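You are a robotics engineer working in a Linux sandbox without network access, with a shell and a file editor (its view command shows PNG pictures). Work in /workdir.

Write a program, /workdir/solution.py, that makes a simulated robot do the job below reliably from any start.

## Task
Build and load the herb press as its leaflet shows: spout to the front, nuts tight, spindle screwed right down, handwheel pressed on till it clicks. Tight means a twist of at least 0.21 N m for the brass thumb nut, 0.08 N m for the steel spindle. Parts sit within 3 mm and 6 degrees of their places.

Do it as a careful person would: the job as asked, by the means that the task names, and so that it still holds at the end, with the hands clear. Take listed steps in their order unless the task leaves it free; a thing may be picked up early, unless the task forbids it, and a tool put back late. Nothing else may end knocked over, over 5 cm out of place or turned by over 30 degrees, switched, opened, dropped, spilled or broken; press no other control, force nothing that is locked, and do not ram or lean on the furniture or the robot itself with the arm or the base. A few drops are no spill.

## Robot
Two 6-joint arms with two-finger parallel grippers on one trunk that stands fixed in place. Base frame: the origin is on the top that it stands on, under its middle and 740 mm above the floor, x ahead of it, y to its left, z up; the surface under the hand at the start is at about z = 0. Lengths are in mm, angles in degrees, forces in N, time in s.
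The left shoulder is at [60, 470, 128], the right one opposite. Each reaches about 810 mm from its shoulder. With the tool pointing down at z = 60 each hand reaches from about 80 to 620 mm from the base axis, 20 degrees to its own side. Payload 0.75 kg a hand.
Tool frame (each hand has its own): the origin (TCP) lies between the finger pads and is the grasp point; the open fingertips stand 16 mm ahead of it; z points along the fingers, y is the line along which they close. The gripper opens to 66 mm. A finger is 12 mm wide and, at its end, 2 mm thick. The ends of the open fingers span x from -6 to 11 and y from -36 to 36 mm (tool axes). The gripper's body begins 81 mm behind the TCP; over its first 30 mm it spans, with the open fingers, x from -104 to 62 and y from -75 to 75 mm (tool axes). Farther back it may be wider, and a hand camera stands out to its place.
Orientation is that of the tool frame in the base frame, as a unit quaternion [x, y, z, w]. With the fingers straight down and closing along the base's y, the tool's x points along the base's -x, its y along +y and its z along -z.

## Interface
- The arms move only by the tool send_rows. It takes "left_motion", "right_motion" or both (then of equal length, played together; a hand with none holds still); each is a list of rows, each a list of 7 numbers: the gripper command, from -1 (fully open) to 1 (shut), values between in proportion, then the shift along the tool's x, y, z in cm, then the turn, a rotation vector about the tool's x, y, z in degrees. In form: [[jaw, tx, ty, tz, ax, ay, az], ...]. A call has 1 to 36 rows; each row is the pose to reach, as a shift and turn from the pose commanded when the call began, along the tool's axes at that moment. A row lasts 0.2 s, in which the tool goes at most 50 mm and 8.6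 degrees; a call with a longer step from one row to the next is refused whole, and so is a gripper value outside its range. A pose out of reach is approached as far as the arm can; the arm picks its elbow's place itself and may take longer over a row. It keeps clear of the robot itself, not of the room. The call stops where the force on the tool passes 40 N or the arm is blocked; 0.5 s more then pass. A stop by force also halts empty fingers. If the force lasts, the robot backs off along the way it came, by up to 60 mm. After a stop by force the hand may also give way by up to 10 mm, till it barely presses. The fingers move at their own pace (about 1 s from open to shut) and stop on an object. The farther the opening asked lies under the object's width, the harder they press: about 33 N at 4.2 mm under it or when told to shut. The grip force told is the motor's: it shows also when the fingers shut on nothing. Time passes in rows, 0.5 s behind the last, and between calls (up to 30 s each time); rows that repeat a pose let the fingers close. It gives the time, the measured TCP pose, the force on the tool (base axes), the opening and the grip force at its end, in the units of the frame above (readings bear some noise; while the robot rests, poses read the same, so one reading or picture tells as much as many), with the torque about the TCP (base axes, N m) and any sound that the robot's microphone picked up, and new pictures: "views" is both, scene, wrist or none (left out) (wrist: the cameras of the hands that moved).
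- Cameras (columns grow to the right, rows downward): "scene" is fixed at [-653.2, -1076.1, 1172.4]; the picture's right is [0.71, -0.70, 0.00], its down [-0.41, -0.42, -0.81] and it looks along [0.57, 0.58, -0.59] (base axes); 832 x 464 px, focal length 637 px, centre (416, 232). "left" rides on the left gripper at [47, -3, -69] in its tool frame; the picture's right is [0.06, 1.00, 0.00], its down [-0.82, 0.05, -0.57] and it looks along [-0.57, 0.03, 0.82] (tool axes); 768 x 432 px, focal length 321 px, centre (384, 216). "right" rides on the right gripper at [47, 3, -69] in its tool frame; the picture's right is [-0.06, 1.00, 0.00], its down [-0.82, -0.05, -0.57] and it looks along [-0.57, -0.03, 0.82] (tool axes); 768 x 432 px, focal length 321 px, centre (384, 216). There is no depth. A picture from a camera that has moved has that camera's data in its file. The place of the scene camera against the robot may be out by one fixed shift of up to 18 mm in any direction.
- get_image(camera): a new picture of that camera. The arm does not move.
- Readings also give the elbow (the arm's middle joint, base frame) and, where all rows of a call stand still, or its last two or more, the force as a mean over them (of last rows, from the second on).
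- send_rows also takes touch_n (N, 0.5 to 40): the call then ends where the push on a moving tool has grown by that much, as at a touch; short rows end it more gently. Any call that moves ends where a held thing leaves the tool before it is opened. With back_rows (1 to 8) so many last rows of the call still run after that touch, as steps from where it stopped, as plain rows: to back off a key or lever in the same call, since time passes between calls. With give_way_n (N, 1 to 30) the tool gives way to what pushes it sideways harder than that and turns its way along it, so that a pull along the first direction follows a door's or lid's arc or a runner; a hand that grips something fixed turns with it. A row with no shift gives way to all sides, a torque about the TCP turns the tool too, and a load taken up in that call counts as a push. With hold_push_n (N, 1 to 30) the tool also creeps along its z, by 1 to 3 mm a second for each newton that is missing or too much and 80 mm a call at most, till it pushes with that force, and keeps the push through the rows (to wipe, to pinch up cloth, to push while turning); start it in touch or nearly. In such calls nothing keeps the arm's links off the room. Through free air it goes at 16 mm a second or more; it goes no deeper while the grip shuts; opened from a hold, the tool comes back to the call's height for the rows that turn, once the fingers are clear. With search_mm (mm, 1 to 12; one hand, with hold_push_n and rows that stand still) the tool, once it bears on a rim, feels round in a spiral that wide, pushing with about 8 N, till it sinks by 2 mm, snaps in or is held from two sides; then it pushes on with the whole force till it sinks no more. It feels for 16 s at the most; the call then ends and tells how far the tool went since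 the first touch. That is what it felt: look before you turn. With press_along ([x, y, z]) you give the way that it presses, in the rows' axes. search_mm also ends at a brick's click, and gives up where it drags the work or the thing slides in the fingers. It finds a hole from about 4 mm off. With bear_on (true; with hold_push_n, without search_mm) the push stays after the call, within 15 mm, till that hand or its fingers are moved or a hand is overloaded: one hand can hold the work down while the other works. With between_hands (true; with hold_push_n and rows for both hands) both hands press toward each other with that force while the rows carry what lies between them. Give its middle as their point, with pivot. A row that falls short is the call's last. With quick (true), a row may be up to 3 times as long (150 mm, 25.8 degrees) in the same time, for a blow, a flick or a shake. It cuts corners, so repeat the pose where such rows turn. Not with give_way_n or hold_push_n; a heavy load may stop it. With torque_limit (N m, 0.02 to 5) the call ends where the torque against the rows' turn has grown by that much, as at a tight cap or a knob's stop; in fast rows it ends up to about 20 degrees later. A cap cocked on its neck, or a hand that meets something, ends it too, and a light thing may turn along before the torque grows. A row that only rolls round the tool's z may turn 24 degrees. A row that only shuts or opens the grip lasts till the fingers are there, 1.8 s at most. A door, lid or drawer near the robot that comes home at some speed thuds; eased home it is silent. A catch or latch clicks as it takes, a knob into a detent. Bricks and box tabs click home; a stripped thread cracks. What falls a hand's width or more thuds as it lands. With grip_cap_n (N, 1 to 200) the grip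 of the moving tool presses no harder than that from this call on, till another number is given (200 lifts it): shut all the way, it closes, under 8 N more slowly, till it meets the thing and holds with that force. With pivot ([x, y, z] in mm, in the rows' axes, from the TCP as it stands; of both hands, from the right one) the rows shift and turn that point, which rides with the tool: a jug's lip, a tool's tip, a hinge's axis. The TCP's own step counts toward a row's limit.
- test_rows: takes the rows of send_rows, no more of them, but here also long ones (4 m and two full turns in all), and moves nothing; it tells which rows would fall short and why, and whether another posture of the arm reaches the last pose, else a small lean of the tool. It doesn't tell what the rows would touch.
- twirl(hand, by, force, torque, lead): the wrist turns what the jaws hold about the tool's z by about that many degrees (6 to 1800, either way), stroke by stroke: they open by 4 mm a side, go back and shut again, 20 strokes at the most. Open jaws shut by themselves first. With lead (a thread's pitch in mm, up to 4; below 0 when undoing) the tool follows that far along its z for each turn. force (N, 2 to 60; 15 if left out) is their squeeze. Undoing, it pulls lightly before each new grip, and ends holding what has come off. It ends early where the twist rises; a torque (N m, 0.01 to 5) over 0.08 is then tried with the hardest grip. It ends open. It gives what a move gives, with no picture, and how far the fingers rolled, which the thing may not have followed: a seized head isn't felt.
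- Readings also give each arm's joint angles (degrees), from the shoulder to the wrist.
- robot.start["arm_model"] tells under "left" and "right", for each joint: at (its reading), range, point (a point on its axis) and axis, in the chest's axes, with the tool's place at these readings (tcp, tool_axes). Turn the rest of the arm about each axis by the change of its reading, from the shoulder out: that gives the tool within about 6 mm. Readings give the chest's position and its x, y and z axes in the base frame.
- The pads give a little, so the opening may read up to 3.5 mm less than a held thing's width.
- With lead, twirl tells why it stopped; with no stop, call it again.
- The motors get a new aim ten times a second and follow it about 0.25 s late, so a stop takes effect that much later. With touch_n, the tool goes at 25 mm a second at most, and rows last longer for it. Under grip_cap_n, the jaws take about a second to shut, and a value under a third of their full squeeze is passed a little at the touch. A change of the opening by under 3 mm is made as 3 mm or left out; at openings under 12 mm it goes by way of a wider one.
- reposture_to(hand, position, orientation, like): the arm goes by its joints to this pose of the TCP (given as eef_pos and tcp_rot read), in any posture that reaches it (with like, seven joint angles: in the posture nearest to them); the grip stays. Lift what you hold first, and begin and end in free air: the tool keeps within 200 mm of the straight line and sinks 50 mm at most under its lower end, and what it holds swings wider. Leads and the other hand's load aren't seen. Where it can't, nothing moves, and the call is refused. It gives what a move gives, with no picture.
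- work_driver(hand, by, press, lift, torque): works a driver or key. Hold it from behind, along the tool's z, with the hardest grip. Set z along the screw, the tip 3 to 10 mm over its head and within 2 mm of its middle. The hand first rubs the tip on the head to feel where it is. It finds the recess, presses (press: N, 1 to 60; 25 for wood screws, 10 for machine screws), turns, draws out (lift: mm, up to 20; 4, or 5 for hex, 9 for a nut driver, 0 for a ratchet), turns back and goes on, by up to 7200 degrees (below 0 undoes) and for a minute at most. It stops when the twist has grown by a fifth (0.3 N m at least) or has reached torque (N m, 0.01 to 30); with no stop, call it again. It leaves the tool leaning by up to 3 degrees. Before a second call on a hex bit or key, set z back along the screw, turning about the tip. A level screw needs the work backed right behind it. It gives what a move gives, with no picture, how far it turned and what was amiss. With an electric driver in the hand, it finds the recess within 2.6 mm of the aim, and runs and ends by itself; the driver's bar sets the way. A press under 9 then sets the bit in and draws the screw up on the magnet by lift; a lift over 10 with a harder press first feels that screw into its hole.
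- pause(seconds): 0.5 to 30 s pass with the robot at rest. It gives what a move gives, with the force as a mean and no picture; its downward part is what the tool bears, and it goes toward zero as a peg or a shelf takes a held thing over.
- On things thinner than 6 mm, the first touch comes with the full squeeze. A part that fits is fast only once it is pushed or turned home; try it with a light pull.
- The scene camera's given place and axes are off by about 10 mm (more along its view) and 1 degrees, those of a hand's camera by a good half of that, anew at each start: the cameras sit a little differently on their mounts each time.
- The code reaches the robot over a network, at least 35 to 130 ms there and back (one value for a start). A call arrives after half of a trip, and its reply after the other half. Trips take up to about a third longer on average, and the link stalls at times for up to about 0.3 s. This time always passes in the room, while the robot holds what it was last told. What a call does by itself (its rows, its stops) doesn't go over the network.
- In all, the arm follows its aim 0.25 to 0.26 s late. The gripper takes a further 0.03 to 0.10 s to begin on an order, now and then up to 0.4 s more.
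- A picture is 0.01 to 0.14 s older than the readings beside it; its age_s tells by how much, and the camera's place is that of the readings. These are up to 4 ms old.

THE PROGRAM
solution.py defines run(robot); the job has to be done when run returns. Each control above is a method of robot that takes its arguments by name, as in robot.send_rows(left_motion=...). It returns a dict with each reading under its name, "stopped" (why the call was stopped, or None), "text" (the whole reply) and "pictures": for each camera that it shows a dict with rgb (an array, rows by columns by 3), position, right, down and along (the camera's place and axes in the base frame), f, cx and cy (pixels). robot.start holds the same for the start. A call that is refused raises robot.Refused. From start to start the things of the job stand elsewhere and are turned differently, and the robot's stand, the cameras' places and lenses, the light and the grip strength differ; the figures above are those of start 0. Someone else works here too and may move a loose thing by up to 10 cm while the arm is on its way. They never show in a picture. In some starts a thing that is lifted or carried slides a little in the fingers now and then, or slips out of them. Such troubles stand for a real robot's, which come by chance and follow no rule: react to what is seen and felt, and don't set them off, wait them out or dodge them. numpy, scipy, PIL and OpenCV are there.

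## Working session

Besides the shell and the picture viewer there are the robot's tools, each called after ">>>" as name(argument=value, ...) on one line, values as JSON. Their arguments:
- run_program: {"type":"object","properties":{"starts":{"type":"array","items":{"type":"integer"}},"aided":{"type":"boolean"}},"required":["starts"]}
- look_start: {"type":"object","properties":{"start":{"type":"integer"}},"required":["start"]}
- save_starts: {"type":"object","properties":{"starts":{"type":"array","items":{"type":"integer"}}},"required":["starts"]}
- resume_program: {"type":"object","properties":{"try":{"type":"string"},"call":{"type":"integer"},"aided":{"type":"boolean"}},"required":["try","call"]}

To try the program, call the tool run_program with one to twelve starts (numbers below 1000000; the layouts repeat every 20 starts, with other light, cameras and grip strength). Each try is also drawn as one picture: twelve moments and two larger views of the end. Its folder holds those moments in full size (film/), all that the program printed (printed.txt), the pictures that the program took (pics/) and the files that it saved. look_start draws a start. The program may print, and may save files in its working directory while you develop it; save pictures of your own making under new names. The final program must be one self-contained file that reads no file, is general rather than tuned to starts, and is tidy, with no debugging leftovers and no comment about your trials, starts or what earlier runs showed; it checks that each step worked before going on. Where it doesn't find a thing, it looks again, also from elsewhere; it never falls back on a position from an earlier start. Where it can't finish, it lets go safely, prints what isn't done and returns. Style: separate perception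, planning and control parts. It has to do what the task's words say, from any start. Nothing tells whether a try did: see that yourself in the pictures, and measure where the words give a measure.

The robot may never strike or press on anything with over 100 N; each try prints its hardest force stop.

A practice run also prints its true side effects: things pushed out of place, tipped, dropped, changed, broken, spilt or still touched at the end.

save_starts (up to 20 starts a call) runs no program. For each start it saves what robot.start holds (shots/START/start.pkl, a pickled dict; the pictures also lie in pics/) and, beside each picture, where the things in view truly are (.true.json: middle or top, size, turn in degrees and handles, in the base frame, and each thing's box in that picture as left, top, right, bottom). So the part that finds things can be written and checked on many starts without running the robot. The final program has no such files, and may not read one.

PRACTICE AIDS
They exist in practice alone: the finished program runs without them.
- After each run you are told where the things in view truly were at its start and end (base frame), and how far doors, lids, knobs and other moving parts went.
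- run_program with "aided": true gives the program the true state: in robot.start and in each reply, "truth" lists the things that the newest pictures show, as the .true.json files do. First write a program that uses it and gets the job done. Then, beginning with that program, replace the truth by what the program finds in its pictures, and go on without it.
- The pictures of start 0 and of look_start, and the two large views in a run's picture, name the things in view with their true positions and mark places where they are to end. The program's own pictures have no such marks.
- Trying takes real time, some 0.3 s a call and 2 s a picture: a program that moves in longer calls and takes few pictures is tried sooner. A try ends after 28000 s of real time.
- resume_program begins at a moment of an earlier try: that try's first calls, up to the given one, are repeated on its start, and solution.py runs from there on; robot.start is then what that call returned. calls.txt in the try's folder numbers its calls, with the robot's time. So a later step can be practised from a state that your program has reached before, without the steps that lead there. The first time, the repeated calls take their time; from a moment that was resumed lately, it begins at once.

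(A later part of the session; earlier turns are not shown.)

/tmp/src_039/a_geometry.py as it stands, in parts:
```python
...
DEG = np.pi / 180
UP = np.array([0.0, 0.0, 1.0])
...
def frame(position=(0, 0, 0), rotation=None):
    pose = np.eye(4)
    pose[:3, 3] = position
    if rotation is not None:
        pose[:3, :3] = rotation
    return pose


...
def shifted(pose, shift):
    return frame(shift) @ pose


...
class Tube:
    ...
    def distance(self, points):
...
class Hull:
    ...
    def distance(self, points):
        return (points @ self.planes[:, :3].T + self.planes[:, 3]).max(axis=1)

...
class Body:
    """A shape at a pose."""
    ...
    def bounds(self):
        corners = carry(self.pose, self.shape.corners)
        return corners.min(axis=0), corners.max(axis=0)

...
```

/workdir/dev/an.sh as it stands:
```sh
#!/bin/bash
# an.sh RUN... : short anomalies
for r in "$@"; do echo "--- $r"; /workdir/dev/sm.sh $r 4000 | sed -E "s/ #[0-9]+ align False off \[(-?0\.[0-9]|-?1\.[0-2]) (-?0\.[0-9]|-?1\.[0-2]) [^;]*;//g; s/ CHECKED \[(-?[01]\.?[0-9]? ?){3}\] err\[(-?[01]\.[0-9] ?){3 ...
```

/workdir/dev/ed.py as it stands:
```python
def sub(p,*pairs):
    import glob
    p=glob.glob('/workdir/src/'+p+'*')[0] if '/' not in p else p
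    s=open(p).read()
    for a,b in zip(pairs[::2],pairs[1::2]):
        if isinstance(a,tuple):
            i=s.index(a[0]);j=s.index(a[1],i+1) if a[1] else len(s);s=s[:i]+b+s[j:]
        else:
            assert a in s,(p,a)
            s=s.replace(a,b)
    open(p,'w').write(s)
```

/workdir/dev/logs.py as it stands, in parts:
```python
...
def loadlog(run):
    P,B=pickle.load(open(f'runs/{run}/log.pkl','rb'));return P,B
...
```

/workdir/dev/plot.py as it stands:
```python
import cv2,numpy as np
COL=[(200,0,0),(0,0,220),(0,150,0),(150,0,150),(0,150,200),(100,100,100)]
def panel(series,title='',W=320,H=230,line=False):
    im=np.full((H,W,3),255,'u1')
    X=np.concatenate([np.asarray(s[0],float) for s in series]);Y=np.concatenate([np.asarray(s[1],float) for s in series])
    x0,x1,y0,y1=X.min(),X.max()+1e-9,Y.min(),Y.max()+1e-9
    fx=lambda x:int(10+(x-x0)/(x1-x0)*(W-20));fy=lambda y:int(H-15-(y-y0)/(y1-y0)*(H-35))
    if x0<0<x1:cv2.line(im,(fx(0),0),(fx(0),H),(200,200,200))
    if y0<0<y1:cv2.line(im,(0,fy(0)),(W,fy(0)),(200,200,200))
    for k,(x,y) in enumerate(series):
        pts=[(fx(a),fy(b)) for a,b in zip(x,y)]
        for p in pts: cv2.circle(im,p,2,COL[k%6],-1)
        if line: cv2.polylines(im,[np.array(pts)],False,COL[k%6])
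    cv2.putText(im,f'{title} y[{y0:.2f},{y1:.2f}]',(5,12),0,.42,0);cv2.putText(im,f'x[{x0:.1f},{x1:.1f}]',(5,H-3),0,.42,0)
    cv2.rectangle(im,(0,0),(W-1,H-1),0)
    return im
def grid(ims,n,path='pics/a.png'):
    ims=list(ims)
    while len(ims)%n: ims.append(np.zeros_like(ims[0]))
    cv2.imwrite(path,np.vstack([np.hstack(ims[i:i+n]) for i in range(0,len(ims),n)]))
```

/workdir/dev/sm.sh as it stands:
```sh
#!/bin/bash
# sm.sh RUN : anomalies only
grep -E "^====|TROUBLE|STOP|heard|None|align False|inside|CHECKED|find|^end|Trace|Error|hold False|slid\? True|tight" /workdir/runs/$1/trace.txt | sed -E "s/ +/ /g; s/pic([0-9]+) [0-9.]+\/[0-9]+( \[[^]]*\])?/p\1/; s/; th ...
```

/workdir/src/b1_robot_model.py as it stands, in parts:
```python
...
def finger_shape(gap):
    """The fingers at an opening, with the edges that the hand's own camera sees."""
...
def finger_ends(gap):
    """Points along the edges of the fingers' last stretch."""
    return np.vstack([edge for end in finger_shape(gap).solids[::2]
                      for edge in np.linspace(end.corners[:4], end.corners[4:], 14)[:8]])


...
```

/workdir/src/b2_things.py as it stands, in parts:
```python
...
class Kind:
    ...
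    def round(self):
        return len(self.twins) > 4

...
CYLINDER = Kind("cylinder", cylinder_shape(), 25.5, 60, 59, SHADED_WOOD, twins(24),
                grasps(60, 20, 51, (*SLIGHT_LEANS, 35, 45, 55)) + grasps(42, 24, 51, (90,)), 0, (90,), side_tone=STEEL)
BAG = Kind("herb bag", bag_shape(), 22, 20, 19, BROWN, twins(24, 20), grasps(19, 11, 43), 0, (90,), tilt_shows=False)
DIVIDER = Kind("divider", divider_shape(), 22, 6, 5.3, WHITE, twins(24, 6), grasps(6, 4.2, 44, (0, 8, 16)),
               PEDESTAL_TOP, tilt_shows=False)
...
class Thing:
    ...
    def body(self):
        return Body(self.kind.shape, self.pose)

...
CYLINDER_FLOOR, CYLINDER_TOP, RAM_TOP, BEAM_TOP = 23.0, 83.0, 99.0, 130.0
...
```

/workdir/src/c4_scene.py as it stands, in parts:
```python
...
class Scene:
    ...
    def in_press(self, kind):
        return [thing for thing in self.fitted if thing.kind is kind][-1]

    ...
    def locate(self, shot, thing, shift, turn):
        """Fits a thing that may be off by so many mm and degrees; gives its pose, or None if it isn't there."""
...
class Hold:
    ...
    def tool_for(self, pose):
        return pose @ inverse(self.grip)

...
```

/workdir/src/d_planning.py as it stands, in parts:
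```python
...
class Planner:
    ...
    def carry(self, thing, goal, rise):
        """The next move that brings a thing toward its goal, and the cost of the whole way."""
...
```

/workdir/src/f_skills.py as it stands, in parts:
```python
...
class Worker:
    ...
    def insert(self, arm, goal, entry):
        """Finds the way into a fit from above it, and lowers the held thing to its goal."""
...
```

```bash
cd /workdir; dev/an.sh 040_start13 040_start4; grep -n "====" runs/040_start13/trace.txt | head -20; awk '/==== .*cylinder/{f=1} /==== .*divider/{f=0} f' runs/040_start13/trace.txt | cut -c1-220
```

```text
--- 040_start13
 #41 drip pan; ok; #79 sieve; ok; #105 cylinder; #117 p32 hold False .23/358 .30/352 [-0.4 0.0 0.1 0.0 0.2 0.0] [125.6 81.8 24.3][0.1 -0.5 -29.7] err[-0.4 1.6 21.3] tilt 0; #118 {} STOP row 1 (left hand): the held thing left the tool; #118 TROUBLE the cylinder slipped from the fingers; #118 cylinder; #123 p33 #125 pic34 .52/314 [0.2 0.3 0.2] find 2 0.5 [124.5 78.3 0.0] 0 err[0.5 -0.7 0.0] tilt 0; #127 p35 #129 pic36 .49/299 [-0.3 -0.4 0.4] find 4 .54 [124.0 78.2 0.0] 0 err[0.0 -0.8 0.0] tilt 0; ok; #152 herb bag; in[.00 .62 .00]; ok; #176 divider; in[.00 .00 1.00]; ok; #199 herb bag; #230 p60 inside False 132 [-.06 .19 -.40] [.00 .00 .59] err[1.3 0.1 26.0] tilt 0; #232 p61 inside False 160 [-.11 .16 -.56] [.06 .00 .89] err[1.3 0.1 26.0] tilt 0; #234 p62 inside False 159 [-.06 .15 -.78] [.00 .00 .87] err[1.3 0.1 26.0] tilt 0; in[.02 .50 .38]; CHECKED  err[0.3 2.1 26.0] tilt 0; #236 ram; CHECKED [0.6 1.1 -1.1] err[14.8 3.3 24.9] tilt 0; #269 pillar; ok; #301 pillar; ok; #337 crossbeam; #347 {} STOP row 4 (left hand): the held thing left the tool; #347 TROUBLE the crossbeam slipped from the fingers; #347 crossbeam; #352 p84 #354 pic85 .59/455 [0.2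 0.1 -0.7] find 2 .72 [-52.7 -153.2 0.0][0 0 90.3] 0 err[0.3 -0.2 -0.0] tilt 0 yaw 0.0; #356 p86 #358 pic87 .54/311 [0.3 0.6 0.4] find 4 .64 [-52.5 -153.0 0.0][0 0 90.3] 0 err[0.5 0.0 0.0] tilt 0 yaw 0.0; ok; #386 thumb nut; ok; #462 tq; .16 .19 .23 .19 .18 .24 .29 .30 .43 T; .23 .17 .22 .35 .40 T; ok; #485 thumb nut; ok; #565 tq; .16 .10 .19 .21 .25 .31 .34 T; .21 .21 .28 .42 T; ok; #585 spindle; ok; #674 tq; .16 .14 .17 .28 T; .22 .26 T; ok; #689 handwheel; ok; #764 {} heard: snap; ok;end 768 1185.6 992 74;  

--- 040_start4
 spindle [109.5 164.8 4.6][-53.8 -17.6 -161.9] None; #43 p18 #45 pic19 .57/412 [-0.1 -0.2 -0.1] find 2 .31 [108.3 169.2 4.6][-52.3 -21.6 -157.5] 81 err[-0.9 2.0 -0.5] tilt 81; #47 p20 #49 pic21 .58/471 [0.0 -0.2 -0.2] find 4 .41 [110.3 164.6 4.6][-53.9 -17.1 -162.4] 81 err[-0.0 0.4 -0.5] tilt 81; #49 drip pan; ok; #84 sieve; ok; #114 cylinder; ok; #136 herb bag; in[.00 .11 .00]; ok; #160 divider; in[.00 .00 .98]; ok; #198 herb bag; #329 TROUBLE the herb bag does not go into its place; #354 herb bag; in[.01 .97 .00]; CHECKED  err[-0.9 -2.5 0.0] tilt 0; #389 ram; ok; #417 pillar; ok; #456 pillar; ok; #492 crossbeam; ok; #524 thumb nut; ok; #617 tq; .14 .15 .21 .25 .28 .27 .27 .23 .18 T; .34 .37 T; ok; #637 thumb nut; ok; #748 tq; .34 .34 T; .22 .32 .28 .24 .18 .18 T; ok; #765 spindle; #792 p145 locate spindle .23/258 None; #792 TROUBLE the spindle is not where it was; #792 spindle; #796 p146 #798 pic147 .60/256 [-0.2 -0.2 0.2] find 2 .33 [-208.5 82.5 4.6][43.2 36.5 40.2] 81 err[-1.3 1.4 -0.5] tilt 81; #800 p148 #802 pic149 .43/128 [0.2 -0.5 0.2] find 4 .39 [-205.0 78.4 4.6][40.1 39.9 44.9] 81 err[0.3 -0.4 -0.5] tilt 81; ok; #914 tq; .18 .15 .31 T; .27 .27 T; ok; #930 handwheel; ok; #988 {} heard: snap; ok;end 992 1547.0 1228 91;  

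16:==== #41 t=49.2 drip pan
34:==== #79 t=130.1 sieve
51:==== #105 t=169.5 cylinder
63:==== #118 t=185.5 cylinder
82:==== #152 t=237.2 herb bag
100:==== #176 t=271.0 divider
117:==== #199 t=301.0 herb bag
138:==== #236 t=354.9 ram
156:==== #269 t=404.2 pillar
180:==== #301 t=451.7 pillar
204:==== #337 t=501.6 crossbeam
215:==== #347 t=514.0 crossbeam
236:==== #386 t=564.4 thumb nut
292:==== #485 t=735.4 thumb nut
350:==== #585 t=906.8 spindle
409:==== #689 t=1091.1 handwheel
==== #105 t=169.5 cylinder
#105 t=169.5 PICK cylinder left 0 True [127.6 80.0 0.0][0.0 0.0 0.0]
  #108 pic30 0.43/111 [0.4 -0.6 0.7]     locate cylinder 0.61/365 [127.6 80.0 -0.3][-0.3 -0.1 -30.0] err[0.4 -0.0 -0.3] true[127 80 30] tilt 0
  #110 align True off [0.9 -0.0 0.0 -0.2 -0.1 0.0] h3.9 [-30 30 75 3 76 0]
  #111 pic31 0.34/99      locate cylinder 0.56/362 [127.2 79.8 -0.5][-0.3 -0.1 -30.0] err[0.1 -0.2 -0.5] true[127 80 30] tilt 0
  #111 align True off [1.2 0.1 0.0 -0.2 -0.1 -0.0] h4.2 [-30 30 75 3 76 0]
  #112 align True off [-0.0 0.8 0.0 0.0 0.3 0.0] h4.9 
  #114 dip to 43.5 short 0.1 xy [0.1 1.3] F [-0.3, 0.4, 1.7]
  #115 gripped gap 50.0 31.0 [-0.4 0.0 0.1 0.0 0.2 0.0]
  #117 pic32 0.34/109      hold False 0.23/358 0.30/352 [-0.4 0.0 0.1 0.0 0.2 0.0] [125.6 81.8 24.3][0.1 -0.5 -29.7]  err[-0.4 1.6 21.3] true[126 80 33] tilt 0
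   #118 send_rows {} STOP stopped in row 1 (left hand): the held thing left the tool; the commanded pose is now the measured one
  #118 TROUBLE the cylinder slipped from the fingers
==== #118 t=185.5 cylinder
  #123 pic33 0.57/514 [0.0 -0.2 0.4]  #125 pic34 0.52/314 [0.2 0.3 0.2]  find 2 0.5 [124.5 78.3 0.0][0.0 0.0 0.0] 0  err[0.5 -0.7 0.0] true[124 79 30] tilt 0
  #127 pic35 0.72/39 [-0.2 -0.1 -0.1]  #129 pic36 0.49/299 [-0.3 -0.4 0.4]  find 4 0.54 [124.0 78.2 0.0][0.0 0.0 0.0] 0  err[0.0 -0.8 0.0] true[124 79 30] tilt 0
#129 t=203.0 PICK cylinder left 0 True [124.0 78.2 0.0][0.0 0.0 0.0]
  #132 pic37 0.54/124 [-0.0 -0.1 0.1]     locate cylinder 0.61/364 [124.4 77.9 -0.2][-0.2 0.0 -30.0] err[0.4 -1.1 -0.2] true[124 79 30] tilt 0
  #133 align True off [-0.5 -0.1 0.0 0.1 0.2 0.0] h5.3 [-31 29 76 3 76 -0]
  #134 pic38 0.36/111      locate cylinder 0.58/362 [124.1 77.9 -0.4][-0.1 0.0 -30.0] err[-0.0 -1.1 -0.4] true[124 79 30] tilt 0
  #134 align True off [-0.2 -0.1 0.0 0.1 0.2 0.0] h5.4 [-31 29 76 3 76 -0]
  #135 align True off [-0.2 0.4 0.0 0.1 -0.0 -0.0] h3.0 
  #137 dip to 43.6 short 0.4 xy [0.2 0.0] F [1.1, 0.1, 0.6]
  #138 gripped gap 50.0 31.2 [0.5 0.0 0.4 0.0 0.3 0.0]
  #140 pic39 0.39/118      hold True 0.44/357 0.44/357 [-1.3 0.7 -1.0 -0.7 -0.4 -0.0] [124.0 78.6 24.2][-0.5 -0.3 -30.0]  err[0.7 -0.6 -0.8] true[123 79 55] tilt 0
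  #142 pic40 0.63/181 [0.1 0.2 -0.1]     hold True 0.60/356 0.60/356 [-0.7 0.1 -1.3 -0.1 0.1 -0.0] [-1.8 1.3 81.3][0.8 0.1 -44.8]  err[0.6 0.4 -0.7] true[-2 1 112] tilt 1
  #143 align True off [0.1 0.5 0.0 -0.2 0.2 0.2] h4.1 [-48 20 91 2 71 -2]
  #144 pic41 0.66/147 [0.3 0.0 0.1]     slid? False 0.63/356 0.51/354  err[0.5 -0.3 0.1] true[0 1 61] tilt 1
  #146 align True off [0.3 0.3 0.0 0.0 -0.1 -0.1] h4.7 
  #149 dip to 23.0 short -0.1 xy [0.4 -0.1] F [-0.5, 1.5, 0.5]
  #152 pic42 0.69/181 [0.2 0.0 0.0]     locate cylinder 0.65/320 [-0.9 0.8 22.6][1.1 -0.6 0.0] err[-0.3 -0.5 -0.4] true[0 1 53] tilt 0
     CHECKED [0.8 -0.4 -0.4]  err[-0.3 -0.5 -0.4] true[0 1 53] tilt 0
==== #152 t=237.2 herb bag
#152 t=237.2 PICK herb bag left 8 True [-103.7 -225.3 0.0][0.0 0.0 0.0]
  #155 pic43 0.00/0      locate herb bag 0.73/115 [-105.0 -226.9 1.3][-0.0 0.1 -105.0] err[-1.0 -0.9 1.3] true[-104 -226 10] tilt 0
  #156 align True off [-0.3 0.4 0.0 0.3 -0.2 -0.1] h7.0 [-70 48 50 -2 77 36]
  #157 pic44 0.00/0      locate herb bag 0.72/114 [-105.1 -226.6 1.6][-0.1 0.2 -105.0] err[-1.1 -0.5 1.6] true[-104 -226 10] tilt 0
  #157 align True off [-0.2 -0.0 0.0 0.4 -0.2 -0.1] h6.8 [-70 48 50 -2 77 36]
  #159 align True off [0.7 0.2 0.0 -0.0 -0.1 0.1] h4.5 
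  #161 dip to 14.0 short 0.4 xy [0.4 1.0] F [-1.6, 3.3, 0.8]
  #162 gripped gap 41.8 31.0 [-1.0 0.0 0.6 0.0 -0.0 0.0]
  #164 pic45 0.00/0      hold True 0.69/100 0.71/100 [-1.5 -0.0 -0.6 -0.0 -0.1 0.0] [-105.6 -225.5 29.2][-0.1 -0.0 -105.3]  err[-0.6 -0.5 2.2] true[-105 -225 37] tilt 0
  #167 pic46 0.64/215 [-0.1 -0.0 -0.2]     hold True 0.69/101 0.70/100 [-1.3 -0.1 -0.9 -0.0 -0.1 0.0] [0.0 0.5 138.3][0.0 0.0 -44.7]  err[0.0 0.5 0.3] true[0 0 148] tilt 0
  #168 align True off [0.7 -0.7 0.0 0.1 0.2 -0.3] h5.6 [-48 13 95 3 65 -2]
  #169 pic47 0.67/123 [0.1 0.1 -0.0]     slid? False 0.63/99 0.63/99  err[0.4 0.3 0.6] true[1 -1 97] tilt 1
  #171 align True off [-0.0 0.3 0.0 -0.0 0.1 0.1] h3.4 
  #173 dip to 77.0 short -0.9 xy [-0.5 1.2] F [-1.8, 1.6, 0.5]
  #173 dip to 76.5 short -0.4 xy [-0.5 1.2] F [-1.8, 1.6, 0.5]
  #176 pic48 0.65/178 [-0.1 -0.2 -0.0]     inside True 125 [0.23 -0.24 -2.35] [0.00 0.62 0.00]  err[1.3 0.1 0.0] true[-1 0 33] tilt 0
     CHECKED [0.0 0.0 0.0]  err[1.3 0.1 0.0] true[-1 0 33] tilt 0
```

View /workdir/runs/040_start13/film.png

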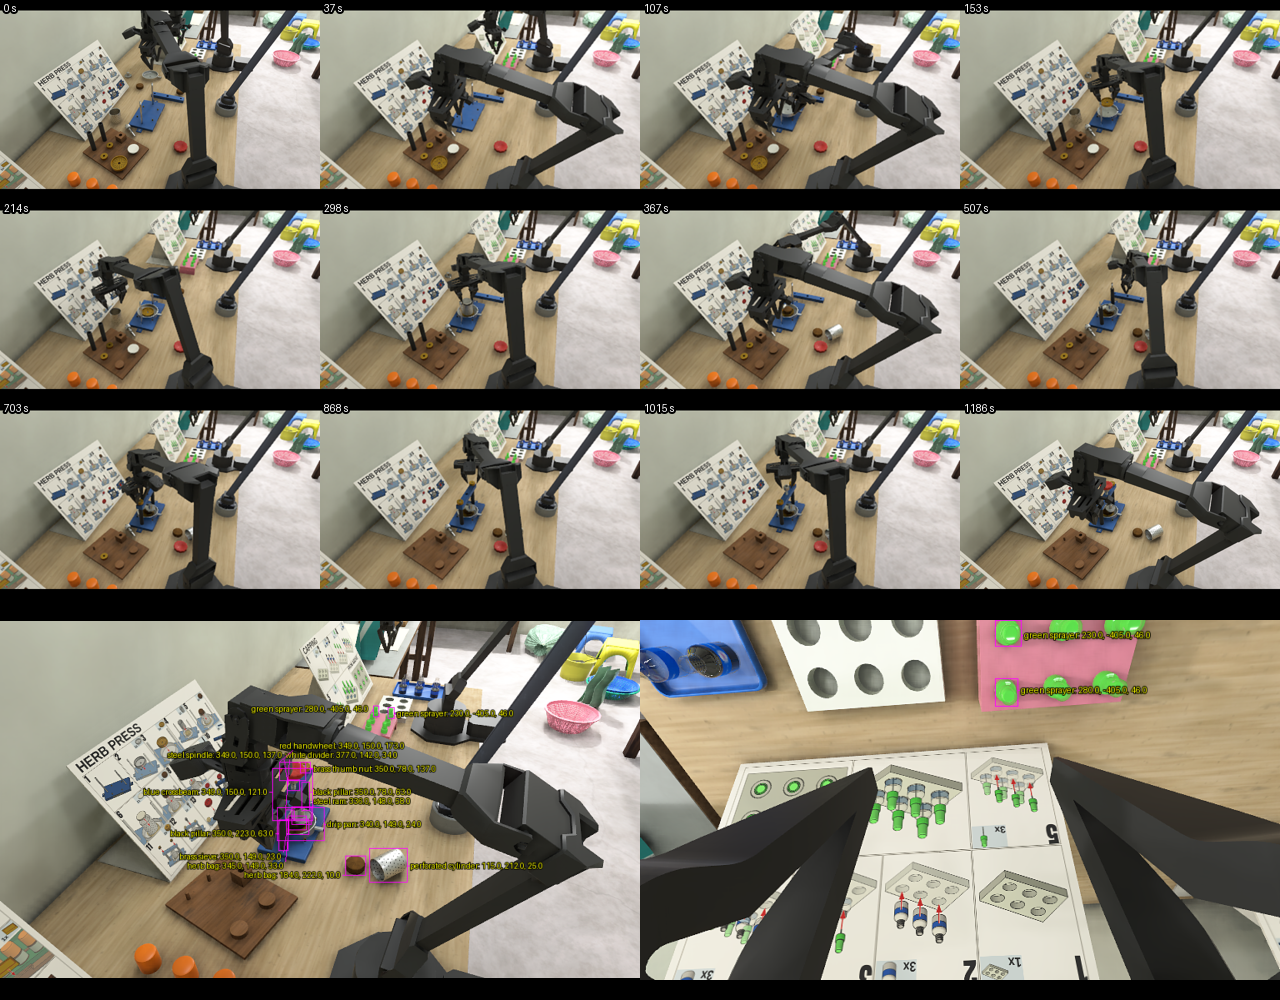

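```bash
cd /workdir; sed -n 100,160p runs/040_start13/trace.txt | cut -c1-240; cat dev/logs.py
```

```text
==== #176 t=271.0 divider
#176 t=271.0 PICK divider left 0 True [-24.7 219.8 22.0][0.0 0.0 0.0]
  #179 pic49 0.43/84 [0.4 -1.0 1.2]     locate divider 0.78/130 [-24.6 219.8 22.9][-0.0 -0.0 -15.0] err[-0.6 -1.2 0.9] true[-24 221 25] tilt 0
  #180 align True off [-0.1 -0.3 0.0 0.1 0.2 -0.3] h5.1 [-21 -1 128 3 54 -6]
  #181 pic50 0.48/46      locate divider 0.81/130 [-24.4 219.8 23.2][-0.1 0.0 -15.0] err[-0.4 -1.2 1.2] true[-24 221 25] tilt 0
  #181 align True off [-0.2 -0.4 0.0 0.1 0.2 -0.3] h4.8 [-21 -1 128 3 54 -6]
  #182 align True off [0.3 -0.0 0.0 -0.2 0.0 0.1] h3.6 
  #184 dip to 29.0 short 0.2 xy [0.5 -0.2] F [0.7, 0.6, 1.7]
  #185 gripped gap 42.8 31.5 [0.5 0.0 0.2 0.0 0.2 0.0]
  #187 pic51 0.45/88 [-0.1 -0.1 0.1]     hold True 0.73/114 0.73/115 [0.1 -0.2 -0.5 0.0 0.2 -0.0] [-24.7 219.9 50.7][0.3 -0.0 -15.1]  err[-0.7 -1.1 0.7] true[-24 221 53] tilt 0
  #189 pic52 0.66/137 [0.1 0.2 -0.1]     hold True 0.55/115 0.55/115 [0.2 -0.2 -0.6 0.0 0.2 -0.0] [-0.9 -0.5 138.4][-0.1 -0.0 -45.3]  err[0.1 0.5 -0.6] true[-1 -1 142] tilt 1
  #190 align True off [-0.8 -0.6 0.0 -0.1 0.1 -0.1] h4.1 [-48 19 88 3 74 -2]
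  #191 pic53 0.71/128 [0.1 0.1 -0.1]     slid? False 0.66/115 0.66/115  err[-0.2 0.4 -0.0] true[0 -1 89] tilt 1
  #194 align True off [0.1 -0.3 0.0 -0.1 -0.0 -0.1] h3.8 
  #196 dip to 82.2 short 0.3 xy [0.2 0.5] F [-0.8, 0.4, -0.3]
  #199 pic54 0.70/178 [-0.1 0.0 0.0]     inside True 150 [-0.13 0.19 -0.93] [0.00 0.00 1.00]  err[1.3 0.1 0.0] true[-1 0 46] tilt 0
     CHECKED [0.0 0.0 0.0]  err[1.3 0.1 0.0] true[-1 0 46] tilt 0
==== #199 t=301.0 herb bag
#199 t=301.0 PICK herb bag left 35 True [126.6 -203.7 0.0][0.0 0.0 0.0]
  #202 pic55 0.00/0      locate herb bag 0.69/83 [125.5 -204.6 -0.8][-0.0 0.1 -60.0] err[-1.6 0.4 -0.8] true[127 -205 10] tilt 0
  #203 align True off [0.2 1.3 0.0 0.2 0.2 0.4] h5.7 [-50 50 54 -6 44 15]
  #204 pic56 0.00/0      locate herb bag 0.64/89 [125.2 -204.4 -2.3][-0.0 0.1 -60.0] err[-1.8 0.6 -2.3] true[127 -205 10] tilt 0
  #204 align True off [0.3 1.2 0.0 0.3 0.3 0.4] h7.1 [-50 50 54 -6 44 15]
  #205 align True off [0.1 0.6 0.0 0.1 -0.3 -0.2] h3.8 
  #208 dip to 12.0 short -0.2 xy [-0.3 0.7] F [0.8, 0.4, 0.7]
  #209 gripped gap 41.8 30.7 [-0.8 0.0 0.3 0.0 -0.0 0.0]
  #211 pic57 0.00/0      hold True 0.39/58 0.45/57 [-4.6 -0.1 -1.1 0.0 -0.0 -0.0] [124.7 -202.5 24.3][0.3 -0.8 -59.8]  err[-1.3 -0.6 -3.7] true[126 -202 38] tilt 0
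  #214 pic58 0.58/232 [0.0 0.1 -0.2]     hold True 0.45/58 0.47/59 [-4.5 -0.1 -1.8 0.0 -0.1 -0.0] [-0.3 0.7 137.5][0.0 0.1 15.2]  err[-0.3 -0.3 -1.5] true[0 1 149] tilt 1
  #215 align True off [-0.6 -0.5 0.0 0.1 0.2 0.4] h4.0 [-64 14 103 42 63 -97]
  #216 pic59 0.62/287 [0.5 0.2 0.4]     slid? False 0.44/59 0.46/56  err[-0.6 -0.4 -0.6] true[1 0 97] tilt 1
  #219 align True off [0.1 -0.5 0.0 -0.1 -0.1 -0.1] h5.3 
  #223 dip to 77.0 short 1.6 xy [1.0 -0.3] F [-1.8, 3.0, 8.0]
  #227 dip to 76.5 short 2.1 xy [1.3 -0.5] F [-3.3, 3.8, 11.7]
  #230 pic60 0.59/308 [-0.1 -0.0 0.0]     inside False 132 [-0.06 0.19 -0.40] [0.00 0.00 0.59]  err[1.3 0.1 26.0] true[-1 0 33] tilt 0
  #232 pic61 0.57/448 [0.3 0.1 -0.2]     inside False 160 [-0.11 0.16 -0.56] [0.06 0.00 0.89]  err[1.3 0.1 26.0] true[-1 0 33] tilt 0
  #234 pic62 0.48/476 [0.1 0.0 0.0]     inside False 159 [-0.06 0.15 -0.78] [0.00 0.00 0.87]  err[1.3 0.1 26.0] true[-1 0 33] tilt 0
  #236 pic63 0.60/635 [0.1 -0.2 -0.3]     inside True 158 [0.15 -0.28 -0.75] [0.02 0.50 0.38]  err[0.3 2.1 26.0] true[0 -2 33] tilt 0
     CHECKED [0.0 0.0 0.0]  err[0.3 2.1 26.0] true[0 -2 33] tilt 0
==== #236 t=354.9 ram
#236 t=354.9 PICK ram right -35 True [241.9 -292.4 0.0][0.0 0.0 0.0]
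  #241 pic64 0.00/0      locate ram 0.71/112 [242.4 -292.6 -0.6][-0.0 0.1 165.0] err[-0.6 1.4 -0.6] true[243 -294 15] tilt 0
  #245 align True off [1.1 0.0 0.0 -0.1 -0.0 0.2] h6.6 [43 46 60 -39 56 -109]
  #246 pic65 0.00/0      locate ram 0.73/99 [242.6 -292.6 -1.1][0.1 0.1 165.0] err[-0.4 1.4 -1.1] true[243 -294 15] tilt 0
  #246 align True off [0.9 -0.0 0.0 -0.2 -0.1 0.2] h7.1 [43 46 60 -39 56 -109]
  #247 align True off [0.7 -0.1 0.0 0.1 -0.3 -0.1] h3.8 
  #250 dip to 16.6 short -0.7 xy [0.2 0.4] F [-0.2, -1.4, 0.3]
  #251 gripped gap 16.9 31.1 [0.4 0.0 -0.6 0.0 -0.1 0.0]
  #253 pic66 0.00/0      hold True 0.70/85 0.70/84 [-0.1 0.1 -0.6 -0.1 -0.5 -0.4] [242.4 -290.5 26.6][0.5 -0.2 165.4]  err[-0.4 1.5 -1.4] true[243 -292 43] tilt 0
  #256 pic67 0.63/353 [-0.8 -0.7 -0.2]     hold True 0.70/84 0.66/85 [-0.1 0.1 -1.0 -0.1 -0.8 -0.5] [-2.3 1.6 134.4][-0.3 -0.5 -134.4]  err[0.6 0.4 -0.6] true[-3 1 150] tilt 1
  #257 align True off [-0.5 1.3 0.0 0.2 0.3 0.1] h5.2 [71 50 40 -20 56 -150]
  #258 pic68 0.62/333 [0.0 -0.3 0.3]     slid? False 0.67/85 0.52/87  err[0.0 0.3 -0.5] true[0 1 103] tilt 1
  #263 align True off [0.1 0.2 0.0 -0.0 0.2 -0.1] h5.6 
  #264 dip to 77.0 short -1.7 xy [0.8 -1.2] F [-1.7, -3.7, -1.2]
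  #266 dip to 69.0 short -5.0 xy [-0.3 -1.2] F [-1.7, -6.3, -2.4]
  #269 pic69 0.62/346 [-0.1 -0.0 0.3]     locate ram 0.30/70 [0.8 1.3 67.9][0.2 -0.0 0.0] err[14.8 3.3 24.9] true[-14 -2 58] tilt 0
     CHECKED [0.6 1.1 -1.1]  err[14.8 3.3 24.9] true[-14 -2 58] tilt 0
==== #269 t=404.2 pillar
#269 t=404.2 PICK pillar left 0 True [114.3 206.3 10.0][0.0 0.0 0.0]
  #274 pic70 0.65/114 [-0.2 -0.1 -0.0]     locate pillar 0.60/211 [113.3 206.2 9.2][0.1 -0.1 -15.0] err[-0.6 0.1 -0.8] true[114 206 59] tilt 0
  #275 align True off [0.3 0.1 0.0 0.0 0.3 0.1] h4.4 [-17 16 88 3 78 -1]
  #276 pic71 0.58/89 [0.0 0.0 0.0]     locate pillar 0.59/211 [113.2 206.1 9.2][0.1 -0.1 -15.0] err[-0.7 -0.0 -0.8] true[114 206 59] tilt 0
from core import *
KN={k.name:k for k in KIT}
def loadlog(run):
    P,B=pickle.load(open(f'runs/{run}/log.pkl','rb'));return P,B
class LV(Shot):
    def __init__(s,p):
        View.__init__(s,dict(rgb=cv2.imdecode(p['jpg'],1)[:,:,::-1],f=p['f'],cx=384,cy=216),p['tool']@p['mount'],[Body(finger_shape(round(p['gap'])),p['tool'])])
        s.tool=p['tool'];s.camera=type('C',(),dict(wood=p['wood']));s.p=p
    def doubt(s,pt): return spread(.5,.1)
def tpose(t,B):
    n=t['name'].split()[-1];c=np.array(t['centre'],float);y=t['yaw']*DEG;k=[k for k in KIT if k.name.split()[-1]==n][0]
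    c[2]-=k.height/2;R=rot_z(y+(np.pi/2 if n in('pan','crossbeam') else 0))
    if n=='pan': c+=R[:,0]*10.5
    return frame(c+B[:3,3]-[350,round(B[1,3]/50)*50,0],R)
def zoom(v,c,size,bodies=(),out=380,text='',blockers=()):
    p,d=v.project(c);s=size*v.focal/d;z=out/s
    im=cv2.warpAffine(v.rgb[:,:,::-1],np.array([[1/z,0,p[0]-s/2],[0,1/z,p[1]-s/2]]),(out,out),flags=cv2.INTER_CUBIC|cv2.WARP_INVERSE_MAP)
    if len(bodies):
        e=outline(v,bodies,blockers)
        for q,t in zip(e.pixels,e.tints):cv2.circle(im,tuple(((q-p+s/2)*z*8).astype(int)),7,(0,255,0) if t.any() else (255,0,255),-1,cv2.LINE_AA,3)
    im=im[::-1,::-1].copy();cv2.putText(im,text,(4,14),0,.5,(0,0,255),1,cv2.LINE_AA);return im
if __name__=='__main__':
    # run  pic:kind[:t|n|b] ...   t=truth overlay, n=none, b=believed
    ims=[];P,B=loadlog(sys.argv[1])
    for a in sys.argv[2:]:
        if '_start' in a: P,B=loadlog(a);continue
        i,n,m,*sz=(a+':b').split(':')[:4] if a.count(':')<2 else a.split(':');p=P[int(i)];v=LV(p);k=[k for k in KIT if n in k.name][0]
        if m=='t' or (m=='n' and p['truth']): C=[tpose(t,B) for t in p['truth'] if t['name'].split()[-1]==k.name.split()[-1]]
        else: C=[T for nm,T in p['things'] if nm==k.name]
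        T=min(C,key=lambda T:np.linalg.norm(T[:3,3]-v.tool[:3,3]))
        ims.append(zoom(v,carry(T,(0,0,k.face*.8)),float(sz[0]) if sz and sz[0]!='b' else k.radius*2.9,[] if m=='n' else [Body(k.shape,T)],text=a))
    grid(ims,4)
```

```bash
cd /workdir; awk '/==== #198/{f=1} /==== #389/{f=0} f' runs/040_start4/trace.txt | cut -c1-220
```

```text
==== #198 t=308.2 herb bag
#198 t=308.2 PICK herb bag right 8 True [123.0 27.6 0.0][0.0 0.0 0.0]
  #202 pic52 0.48/60      locate herb bag 0.73/116 [123.5 28.5 -0.1][-0.1 -0.0 45.0] err[0.5 0.5 -0.1] true[123 28 10] tilt 0
  #203 align True off [-0.8 0.7 0.0 -0.1 0.1 0.2] h3.1 [48 55 38 -1 76 1]
  #204 pic53 0.32/59      locate herb bag 0.72/115 [123.2 28.4 0.0][-0.1 -0.1 45.0] err[0.2 0.4 0.0] true[123 28 10] tilt 0
  #204 align True off [-0.5 0.8 0.0 -0.2 0.1 0.2] h3.0 [48 55 38 -1 76 1]
  #205 align True off [-0.6 0.0 0.0 -0.2 0.2 0.2] h4.0 
  #206 dip to 12.5 short -1.9 xy [-1.2 -1.3] F [-1.8, -3.1, -0.9]
  #207 gripped gap 41.6 31.9 [-2.1 0.0 -1.6 0.0 -0.3 0.0]
  #209 pic54 0.47/65      hold True 0.59/99 0.63/100 [-3.3 0.0 -3.9 0.0 -0.4 -0.0] [123.9 29.6 29.3][-0.0 -0.2 45.2]  err[-0.1 0.5 -0.7] true[124 29 40] tilt 0
  #211 pic55 0.66/217 [-0.2 -0.2 -0.2]     hold True 0.60/100 0.61/100 [-3.1 0.1 -4.6 0.0 -0.4 -0.0] [-0.0 -2.6 137.9][-0.0 -0.2 44.9]  err[-0.0 0.4 -0.1] true[0 -3 148] tilt 0
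  #212 align True off [-0.3 -0.6 0.0 -0.4 -0.1 -0.2] h6.1 [57 26 76 -3 67 11]
  #213 pic56 0.69/126 [0.3 0.1 0.2]     slid? False 0.60/100 0.60/101  err[0.3 -0.5 0.3] true[-1 1 98] tilt 0
  #217 align True off [-0.1 -0.4 0.0 0.1 -0.1 0.0] h4.6 
  #221 dip to 77.0 short 2.8 xy [0.5 -0.3] F [-1.4, -2.5, 4.6]
  #223 align True off [0.8 1.3 0.0 -0.3 0.0 0.1] h6.8 [57 26 76 -2 67 11]
  #224 pic57 0.70/121 [0.1 -0.0 -0.0]     slid? False 0.61/100 0.62/101  err[0.2 0.3 0.8] true[0 2 98] tilt 0
  #227 align True off [0.2 0.0 0.0 0.0 -0.1 0.1] h4.5 
  #231 dip to 77.0 short 3.0 xy [-0.0 1.0] F [-2.2, -3.7, 5.7]
  #234 pic58 0.66/215 [0.1 -0.0 -0.1]     hold True 0.63/100 0.63/100 [-2.9 0.1 -4.8 0.0 -0.4 -0.0] [-3.1 0.1 139.0][-0.1 -0.4 44.9]  err[-0.1 0.0 1.0] true[-3 0 148] tilt 0
  #235 align True off [-0.8 0.1 0.0 -0.2 0.3 0.1] h6.6 [57 26 76 -2 67 11]
  #236 pic59 0.70/124 [0.1 -0.0 0.1]     slid? False 0.60/100 0.60/101  err[-0.3 -0.0 0.7] true[-2 1 98] tilt 0
  #240 align True off [-0.3 -0.1 0.0 -0.4 0.1 -0.0] h7.0 
  #244 dip to 77.0 short 3.1 xy [-0.2 0.3] F [-2.0, -1.9, 8.9]
  #248 align True off [-0.3 -0.2 0.0 0.0 -0.1 0.2] h4.4 [57 26 77 -2 67 11]
  #249 pic60 0.70/118 [-0.0 -0.0 0.0]     slid? False 0.60/100 0.60/101  err[-0.0 -0.4 0.4] true[0 1 96] tilt 0
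  #249 align True off [-0.3 -0.2 0.0 0.0 -0.1 0.2] h4.4 
  #253 dip to 77.0 short 3.0 xy [0.4 0.5] F [-2.9, -2.9, 8.1]
  #256 pic61 0.66/205 [-0.0 0.0 -0.0]     hold True 0.63/99 0.63/99 [-2.9 0.2 -5.1 0.0 -0.4 -0.0] [-0.3 1.4 136.6][-0.0 0.0 44.8]  err[-0.3 0.4 0.6] true[0 1 146] tilt 0
  #257 align True off [-0.3 -0.1 0.0 -0.0 0.2 -0.0] h4.2 [57 27 76 -2 67 11]
  #258 pic62 0.71/117 [0.0 -0.0 0.0]     slid? False 0.61/100 0.61/101  err[0.1 -0.3 1.2] true[-1 2 95] tilt 0
  #260 align True off [-0.1 -0.2 0.0 0.1 0.1 0.0] h3.5 
  #264 dip to 77.0 short 3.4 xy [0.4 0.9] F [-2.6, -3.6, 6.3]
  #266 align True off [-1.0 -0.7 0.0 -0.1 0.1 0.2] h5.4 [57 26 77 -2 67 11]
  #267 pic63 0.69/126 [-0.0 -0.2 -0.1]     slid? False 0.60/100 0.60/100  err[0.3 0.0 1.3] true[-2 -1 96] tilt 0
  #271 align True off [-0.5 -0.1 0.0 -0.3 0.0 -0.1] h8.2 
  #275 dip to 77.0 short 3.5 xy [-0.3 1.4] F [-2.5, -1.2, 10.9]
  #278 pic64 0.67/193 [0.2 0.1 0.0]     hold True 0.63/99 0.63/99 [-2.8 0.2 -5.1 -0.0 -0.4 0.0] [-1.7 3.0 135.0][0.2 0.0 45.1]  err[-0.7 0.0 1.0] true[-1 3 144] tilt 0
  #279 align True off [-1.0 1.4 0.0 -0.1 -0.2 0.1] h3.2 [58 27 76 -3 67 11]
  #280 pic65 0.72/112 [-0.1 0.0 0.1]     slid? False 0.61/99 0.62/100  err[-0.2 -0.4 1.3] true[-3 4 94] tilt 0
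  #289 align True off [0.3 -0.2 0.0 -0.0 -0.1 -0.1] h5.8 
  #293 dip to 77.0 short 3.5 xy [-0.4 2.0] F [-2.2, -1.9, 9.9]
  #295 align True off [-0.8 -0.8 0.0 0.3 -0.2 0.1] h0.8 [57 26 77 -2 66 11]
  #296 pic66 0.70/118 [0.0 0.0 0.0]     slid? False 0.60/100 0.61/101  err[-0.3 -0.7 0.8] true[0 -1 92] tilt 0
  #303 align True off [-0.3 -0.1 0.0 0.2 0.0 -0.1] h4.8 
  #307 dip to 77.0 short 3.4 xy [-0.3 -0.8] F [-3.7, -5.3, 10.6]
  #310 pic67 0.65/201 [-0.2 -0.0 -0.2]     hold True 0.63/99 0.63/99 [-2.8 0.2 -5.2 -0.0 -0.4 0.0] [-0.4 1.2 136.6][-0.1 0.1 45.2]  err[-0.4 0.2 0.6] true[0 1 146] tilt 0
  #311 align True off [-1.1 0.5 0.0 -0.1 0.1 0.2] h4.3 [57 27 76 -2 67 11]
  #312 pic68 0.70/112 [0.1 0.0 0.1]     slid? False 0.60/100 0.60/101  err[-0.3 -0.3 1.4] true[0 3 95] tilt 0
  #316 align True off [0.3 0.2 0.0 -0.1 0.1 0.1] h5.5 
  #320 dip to 77.0 short 2.9 xy [-0.0 0.1] F [-1.1, -2.6, 7.9]
  #323 align True off [0.2 0.3 0.0 0.1 -0.0 0.1] h6.1 [57 26 77 -2 67 11]
  #324 pic69 0.68/127 [-0.0 -0.1 -0.1]     slid? False 0.60/100 0.51/105  err[0.2 -0.3 1.0] true[-2 0 97] tilt 1
  #324 align True off [0.2 0.2 0.0 0.1 -0.0 0.1] h6.0 
  #328 dip to 77.0 short 3.5 xy [-0.2 1.6] F [-1.1, -1.7, 10.6]
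  #329 TROUBLE the herb bag does not go into its place
  #330 pic70 0.66/132 [-0.1 0.1 0.0]     hold True 0.60/100 0.61/101 [-2.6 0.1 -5.2 0.0 -0.4 -0.0] [-3.3 -1.9 87.6][-0.0 0.1 45.0]  err[-0.3 -0.8 0.6] true[-3 -1 97] tilt 0
  #332 pic71 0.47/86 [-0.7 -0.4 -0.2]     hold True 0.65/100 0.65/101 [-2.8 0.1 -5.0 0.0 -0.5 -0.0] [122.2 27.7 60.0][0.2 0.1 45.0]  err[-0.8 0.8 -0.0] true[123 27 70] tilt 0
  #333 align True off [-0.9 -0.2 -0.0 0.0 0.1 -0.0] h-1.9 [48 55 40 -1 75 2]
  #334 pic72 0.39/59      slid? False 0.62/100 0.62/101  err[-0.9 -0.1 0.1] true[123 28 17] tilt 0
  #345 align True off [0.0 -0.0 0.0 0.0 0.2 -0.1] h8.0 
  #346 dip to 4.0 short -2.7 xy [-0.8 -1.8] F [-3.6, -4.8, -0.7]
  #352 dip to 0.0 short 0.7 xy [-0.6 -1.6] F [1.0, 0.9, 7.3]
==== #354 t=507.4 herb bag
#354 t=507.4 PICK herb bag right 16 True [122.6 26.8 0.7][0.4 0.6 44.9]
  #357 pic73 0.41/56      locate herb bag 0.72/114 [122.9 26.7 0.6][0.3 0.5 44.9] err[-0.1 -0.3 0.6] true[123 27 10] tilt 0
  #358 align True off [0.6 -0.1 0.0 0.1 -0.2 0.1] h1.4 [48 46 56 -2 60 2]
  #359 pic74 0.39/54      locate herb bag 0.67/110 [122.7 26.5 0.6][0.2 0.4 44.9] err[-0.3 -0.5 0.6] true[123 27 10] tilt 0
  #359 align True off [0.8 0.2 0.0 -0.0 -0.1 0.1] h1.3 [48 46 56 -2 60 2]
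  #362 align True off [-0.0 0.1 0.0 0.1 0.0 0.0] h0.5 
  #365 dip to 13.6 short -0.2 xy [0.3 -0.3] F [-1.9, -2.4, 1.0]
  #366 gripped gap 41.6 31.7 [-0.1 0.0 -0.2 0.0 -0.1 0.0]
  #368 pic75 0.41/51      hold True 0.57/84 0.58/85 [-1.0 0.1 -1.1 0.0 -0.1 -0.0] [125.1 29.1 29.1][0.0 0.4 45.0]  err[-0.9 0.2 0.1] true[126 29 39] tilt 0
  #370 pic76 0.65/398 [0.1 -0.1 0.1]     hold True 0.60/84 0.60/84 [-1.0 0.2 -1.3 -0.0 -0.1 0.0] [-2.9 0.5 138.1][0.2 -0.0 -15.1]  err[-0.9 0.5 0.1] true[-2 0 148] tilt 1
  #371 align True off [-0.8 0.6 0.0 0.3 -0.1 0.1] h0.1 [63 29 73 -16 72 80]
  #372 pic77 0.61/351 [0.3 0.1 0.5]     slid? False 0.55/87 0.53/87  err[-0.4 0.2 0.6] true[-1 1 92] tilt 1
  #376 align True off [0.0 0.4 0.0 0.1 -0.0 -0.0] h3.4 
  #379 dip to 77.0 short 0.5 xy [-0.3 -0.4] F [-1.4, -1.8, 0.4]
  #386 dip to 76.5 short 0.8 xy [0.0 0.1] F [-3.0, -3.1, 5.5]
  #389 pic78 0.63/394 [-0.2 0.1 -0.1]     inside True 160 [0.22 -0.37 -1.68] [0.01 0.97 0.00]  err[-0.9 -2.5 0.0] true[0 3 59] tilt 0
     CHECKED [0.0 0.0 0.0]  err[-0.9 -2.5 0.0] true[0 3 59] tilt 0
```

```bash
cd /workdir; export OMP_NUM_THREADS=1; sed -n 224,234p runs/040_start13/calls.txt | cut -c1-260; cat > /tmp/a.py <<'E'
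import sys;sys.path.insert(0,'dev')
from logs import *
P,B=loadlog('040_start13')
print([(i,P[i]['gap']) for i in (48,54,59,60,61,62,63,69)])
ims=[cv2.resize(cv2.imdecode(P[i]['jpg'],1),(576,324))[::-1,::-1] for i in (59,60,61,62,63,69)]
cv2.imwrite('pics/a.png',np.vstack([np.hstack(ims[:2]),np.hstack(ims[2:4]),np.hstack(ims[4:])]))
E
python3 /tmp/a.py
for k in pan sieve cylinder ram pillar crossbeam nut spindle handwheel; do echo -n "$k: "; grep -h -B1 CHECKED runs/03[2-9]*/trace.txt runs/040*/trace.txt | grep -oE "locate [a-z ]*$k [0-9.]+/[0-9]+" | awk '{print $NF}' | sort | head -14 | tr '\n' ' '; echo; done
```

```text
224 335.2 s send_rows
225 336.0 s send_rows
226 336.8 s send_rows
227 337.5 s send_rows
228 343.3 s send_rows
229 345.2 s send_rows
230 345.3 s get_image
231 348.7 s send_rows
232 348.7 s get_image
233 350.5 s send_rows
234 350.6 s get_image
[(48, 51.8), (54, 52.9), (59, 41.8), (60, 42.8), (61, 43.6), (62, 43.6), (63, 51.8), (69, 27.0)]
pan: 0.57/205 0.59/315 0.62/303 0.64/228 0.66/328 0.67/276 0.67/330 0.68/300 0.68/310 0.70/342 0.71/342 0.72/124 0.72/210 0.73/119 
sieve: 0.59/372 0.59/372 0.60/373 0.60/374 0.61/373 0.62/358 0.62/373 0.63/374 0.64/372 0.64/374 0.64/375 0.66/374 0.66/374 0.67/353 
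cylinder: 0.47/315 0.48/279 0.49/249 0.52/208 0.57/291 0.59/297 0.61/296 0.61/354 0.63/302 0.65/289 0.65/320 0.65/355 
ram: 0.30/70 0.51/139 0.52/124 0.54/117 0.55/116 0.55/118 0.57/114 0.58/142 0.63/117 0.65/128 0.82/61 
pillar: 0.47/167 0.52/177 0.54/123 0.56/161 0.56/194 0.62/194 0.62/195 0.63/160 0.64/194 0.64/195 0.65/89 0.66/192 0.68/193 0.69/45 
crossbeam: 0.53/185 0.57/183 0.65/197 0.67/157 0.67/159 0.67/185 0.70/161 0.70/164 0.75/167 0.75/168 
nut: 0.41/174 0.43/173 0.48/172 0.51/175 0.52/172 0.52/172 0.54/175 0.56/170 0.56/173 0.58/172 0.58/174 0.62/173 0.64/171 0.64/173 
spindle: 0.47/190 0.49/151 0.49/195 0.51/101 0.51/191 0.52/190 0.55/181 0.55/183 0.56/182 0.57/181 0.57/199 0.58/190 0.59/140 0.60/191 
handwheel: 0.51/249 0.53/245 0.54/189 0.54/215 0.56/215 0.57/199 0.57/200 0.57/264 0.58/260 0.59/271 0.60/203 0.61/217 0.62/216 0.63/213 
```

View /workdir/pics/a.png

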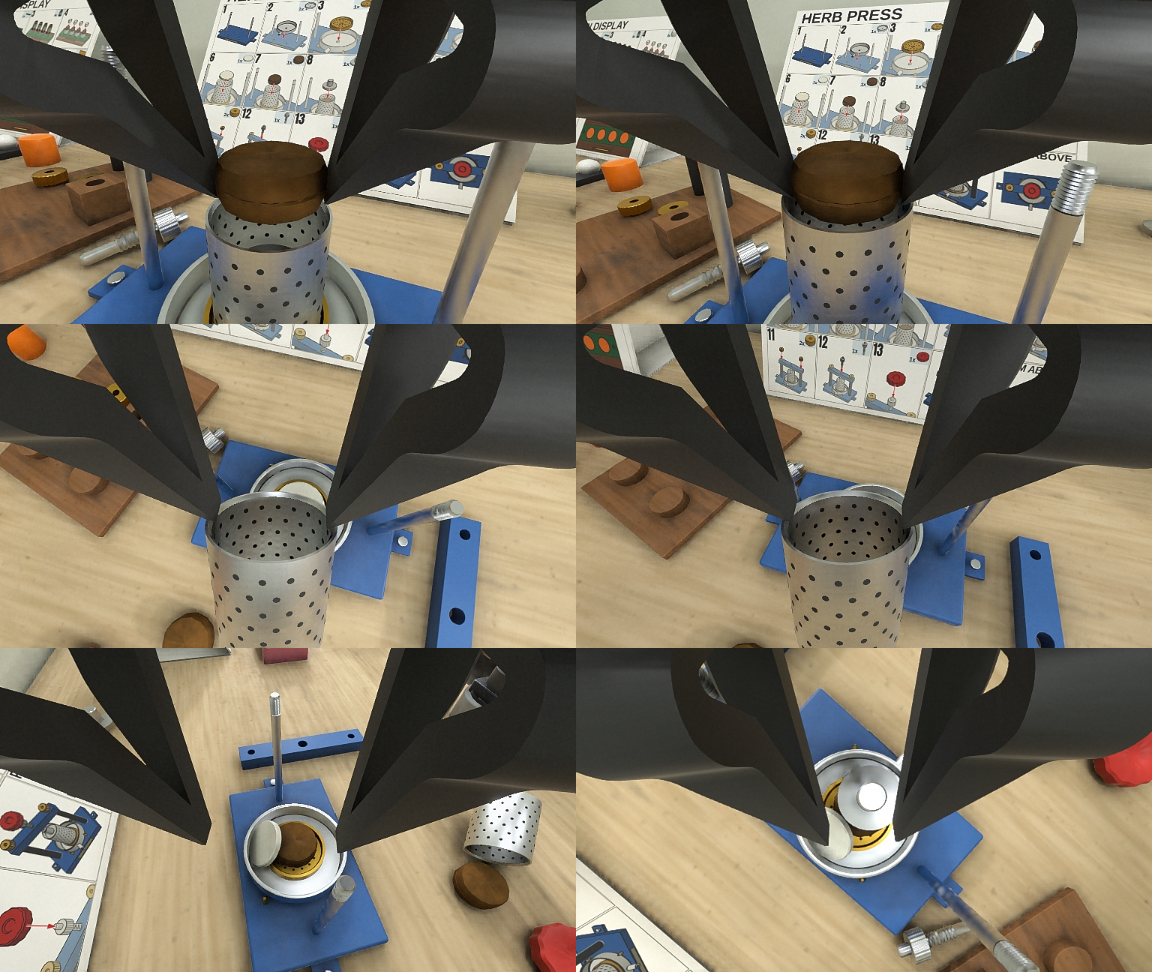

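```bash
cd /workdir; export OMP_NUM_THREADS=1; cp -r src /tmp/src_040; cat > /tmp/e.py <<'E'
import sys;sys.path.insert(0,'dev')
from ed import sub
sub('c4_','''    def locate(self, shot, thing, shift, turn):
        """Fits a thing that may be off by so many mm and degrees; gives its pose, or None if it isn't there."""''',
'''    def locate(self, shot, thing, shift, turn, least_score=0.0):
        """Fits a thing that may be off by so many mm and degrees; gives its pose, or None if it isn't there."""''',
'''fit.score > enough and fit.count > 25''','''fit.score > max(enough, least_score) and fit.count > 25''',
'''        """Whether a shot into the cylinder shows this thing's colour uppermost."""
''','''        """Whether a shot shows the cylinder in its place, and this thing's colour uppermost in it."""
''',
'''        if len(points) < 25:
            return False
        tones = shot.tones(points)
        hues''','''        if len(points) < 25 or self.locate(shot, self.in_press(CYLINDER), 1.2, 0.5) is None:
            return False
        tones = shot.tones(points)
        hues''')
sub('d_','''    def room(self, tool):''','''    def finger_room(self, tool, gap):
        """The least distance from the ends of the fingers to a known body."""
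        ends = carry(tool, finger_ends(round(gap)))
        return min(body.distance(ends).min() for body in self.bodies)

    def room(self, tool):''',
'''            ends = carry(tool, finger_ends(round(gap)))
            clear = min(clear, *(body.distance(ends).min() for body in self.bodies))
''','''            clear = min(clear, self.finger_room(tool, gap))
''',
'''    def viewpoint(self''','''    def release_pose(self, hold, goal):
        """Where to let go of a thing: at its goal or, if it drops into the cylinder, with the fingers above the rim."""
        if hold.thing.kind not in (BAG, DIVIDER) or goal[2, 3] < CYLINDER_FLOOR + 20:
            return goal
        fingertips = Body(finger_shape(round(hold.grasp.width)), hold.tool_for(goal)).bounds[0][2]
        return shifted(goal, max(CYLINDER_TOP + 2.0 - fingertips, 0) * UP)

    def viewpoint(self''')
E
python3 /tmp/e.py; python3 - <<'E'
import sys;sys.path.insert(0,'dev')
from core import *
for k,rel in((BAG,CYLINDER_TOP-6.5),(DIVIDER,CYLINDER_TOP-.8)):
  for g in k.grasps:
    if g.lean>=0: print(k.name,round(g.lean/DEG),Body(finger_shape(round(g.width)),frame(rel*UP)@g.pose).bounds[0][2].round(1))
E
```

```text
herb bag 0 84.5
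herb bag 8 83.9
herb bag 16 83.3
herb bag 25 82.9
herb bag 35 82.6
herb bag 45 82.6
divider 0 84.0
divider 8 83.3
divider 16 82.7
```

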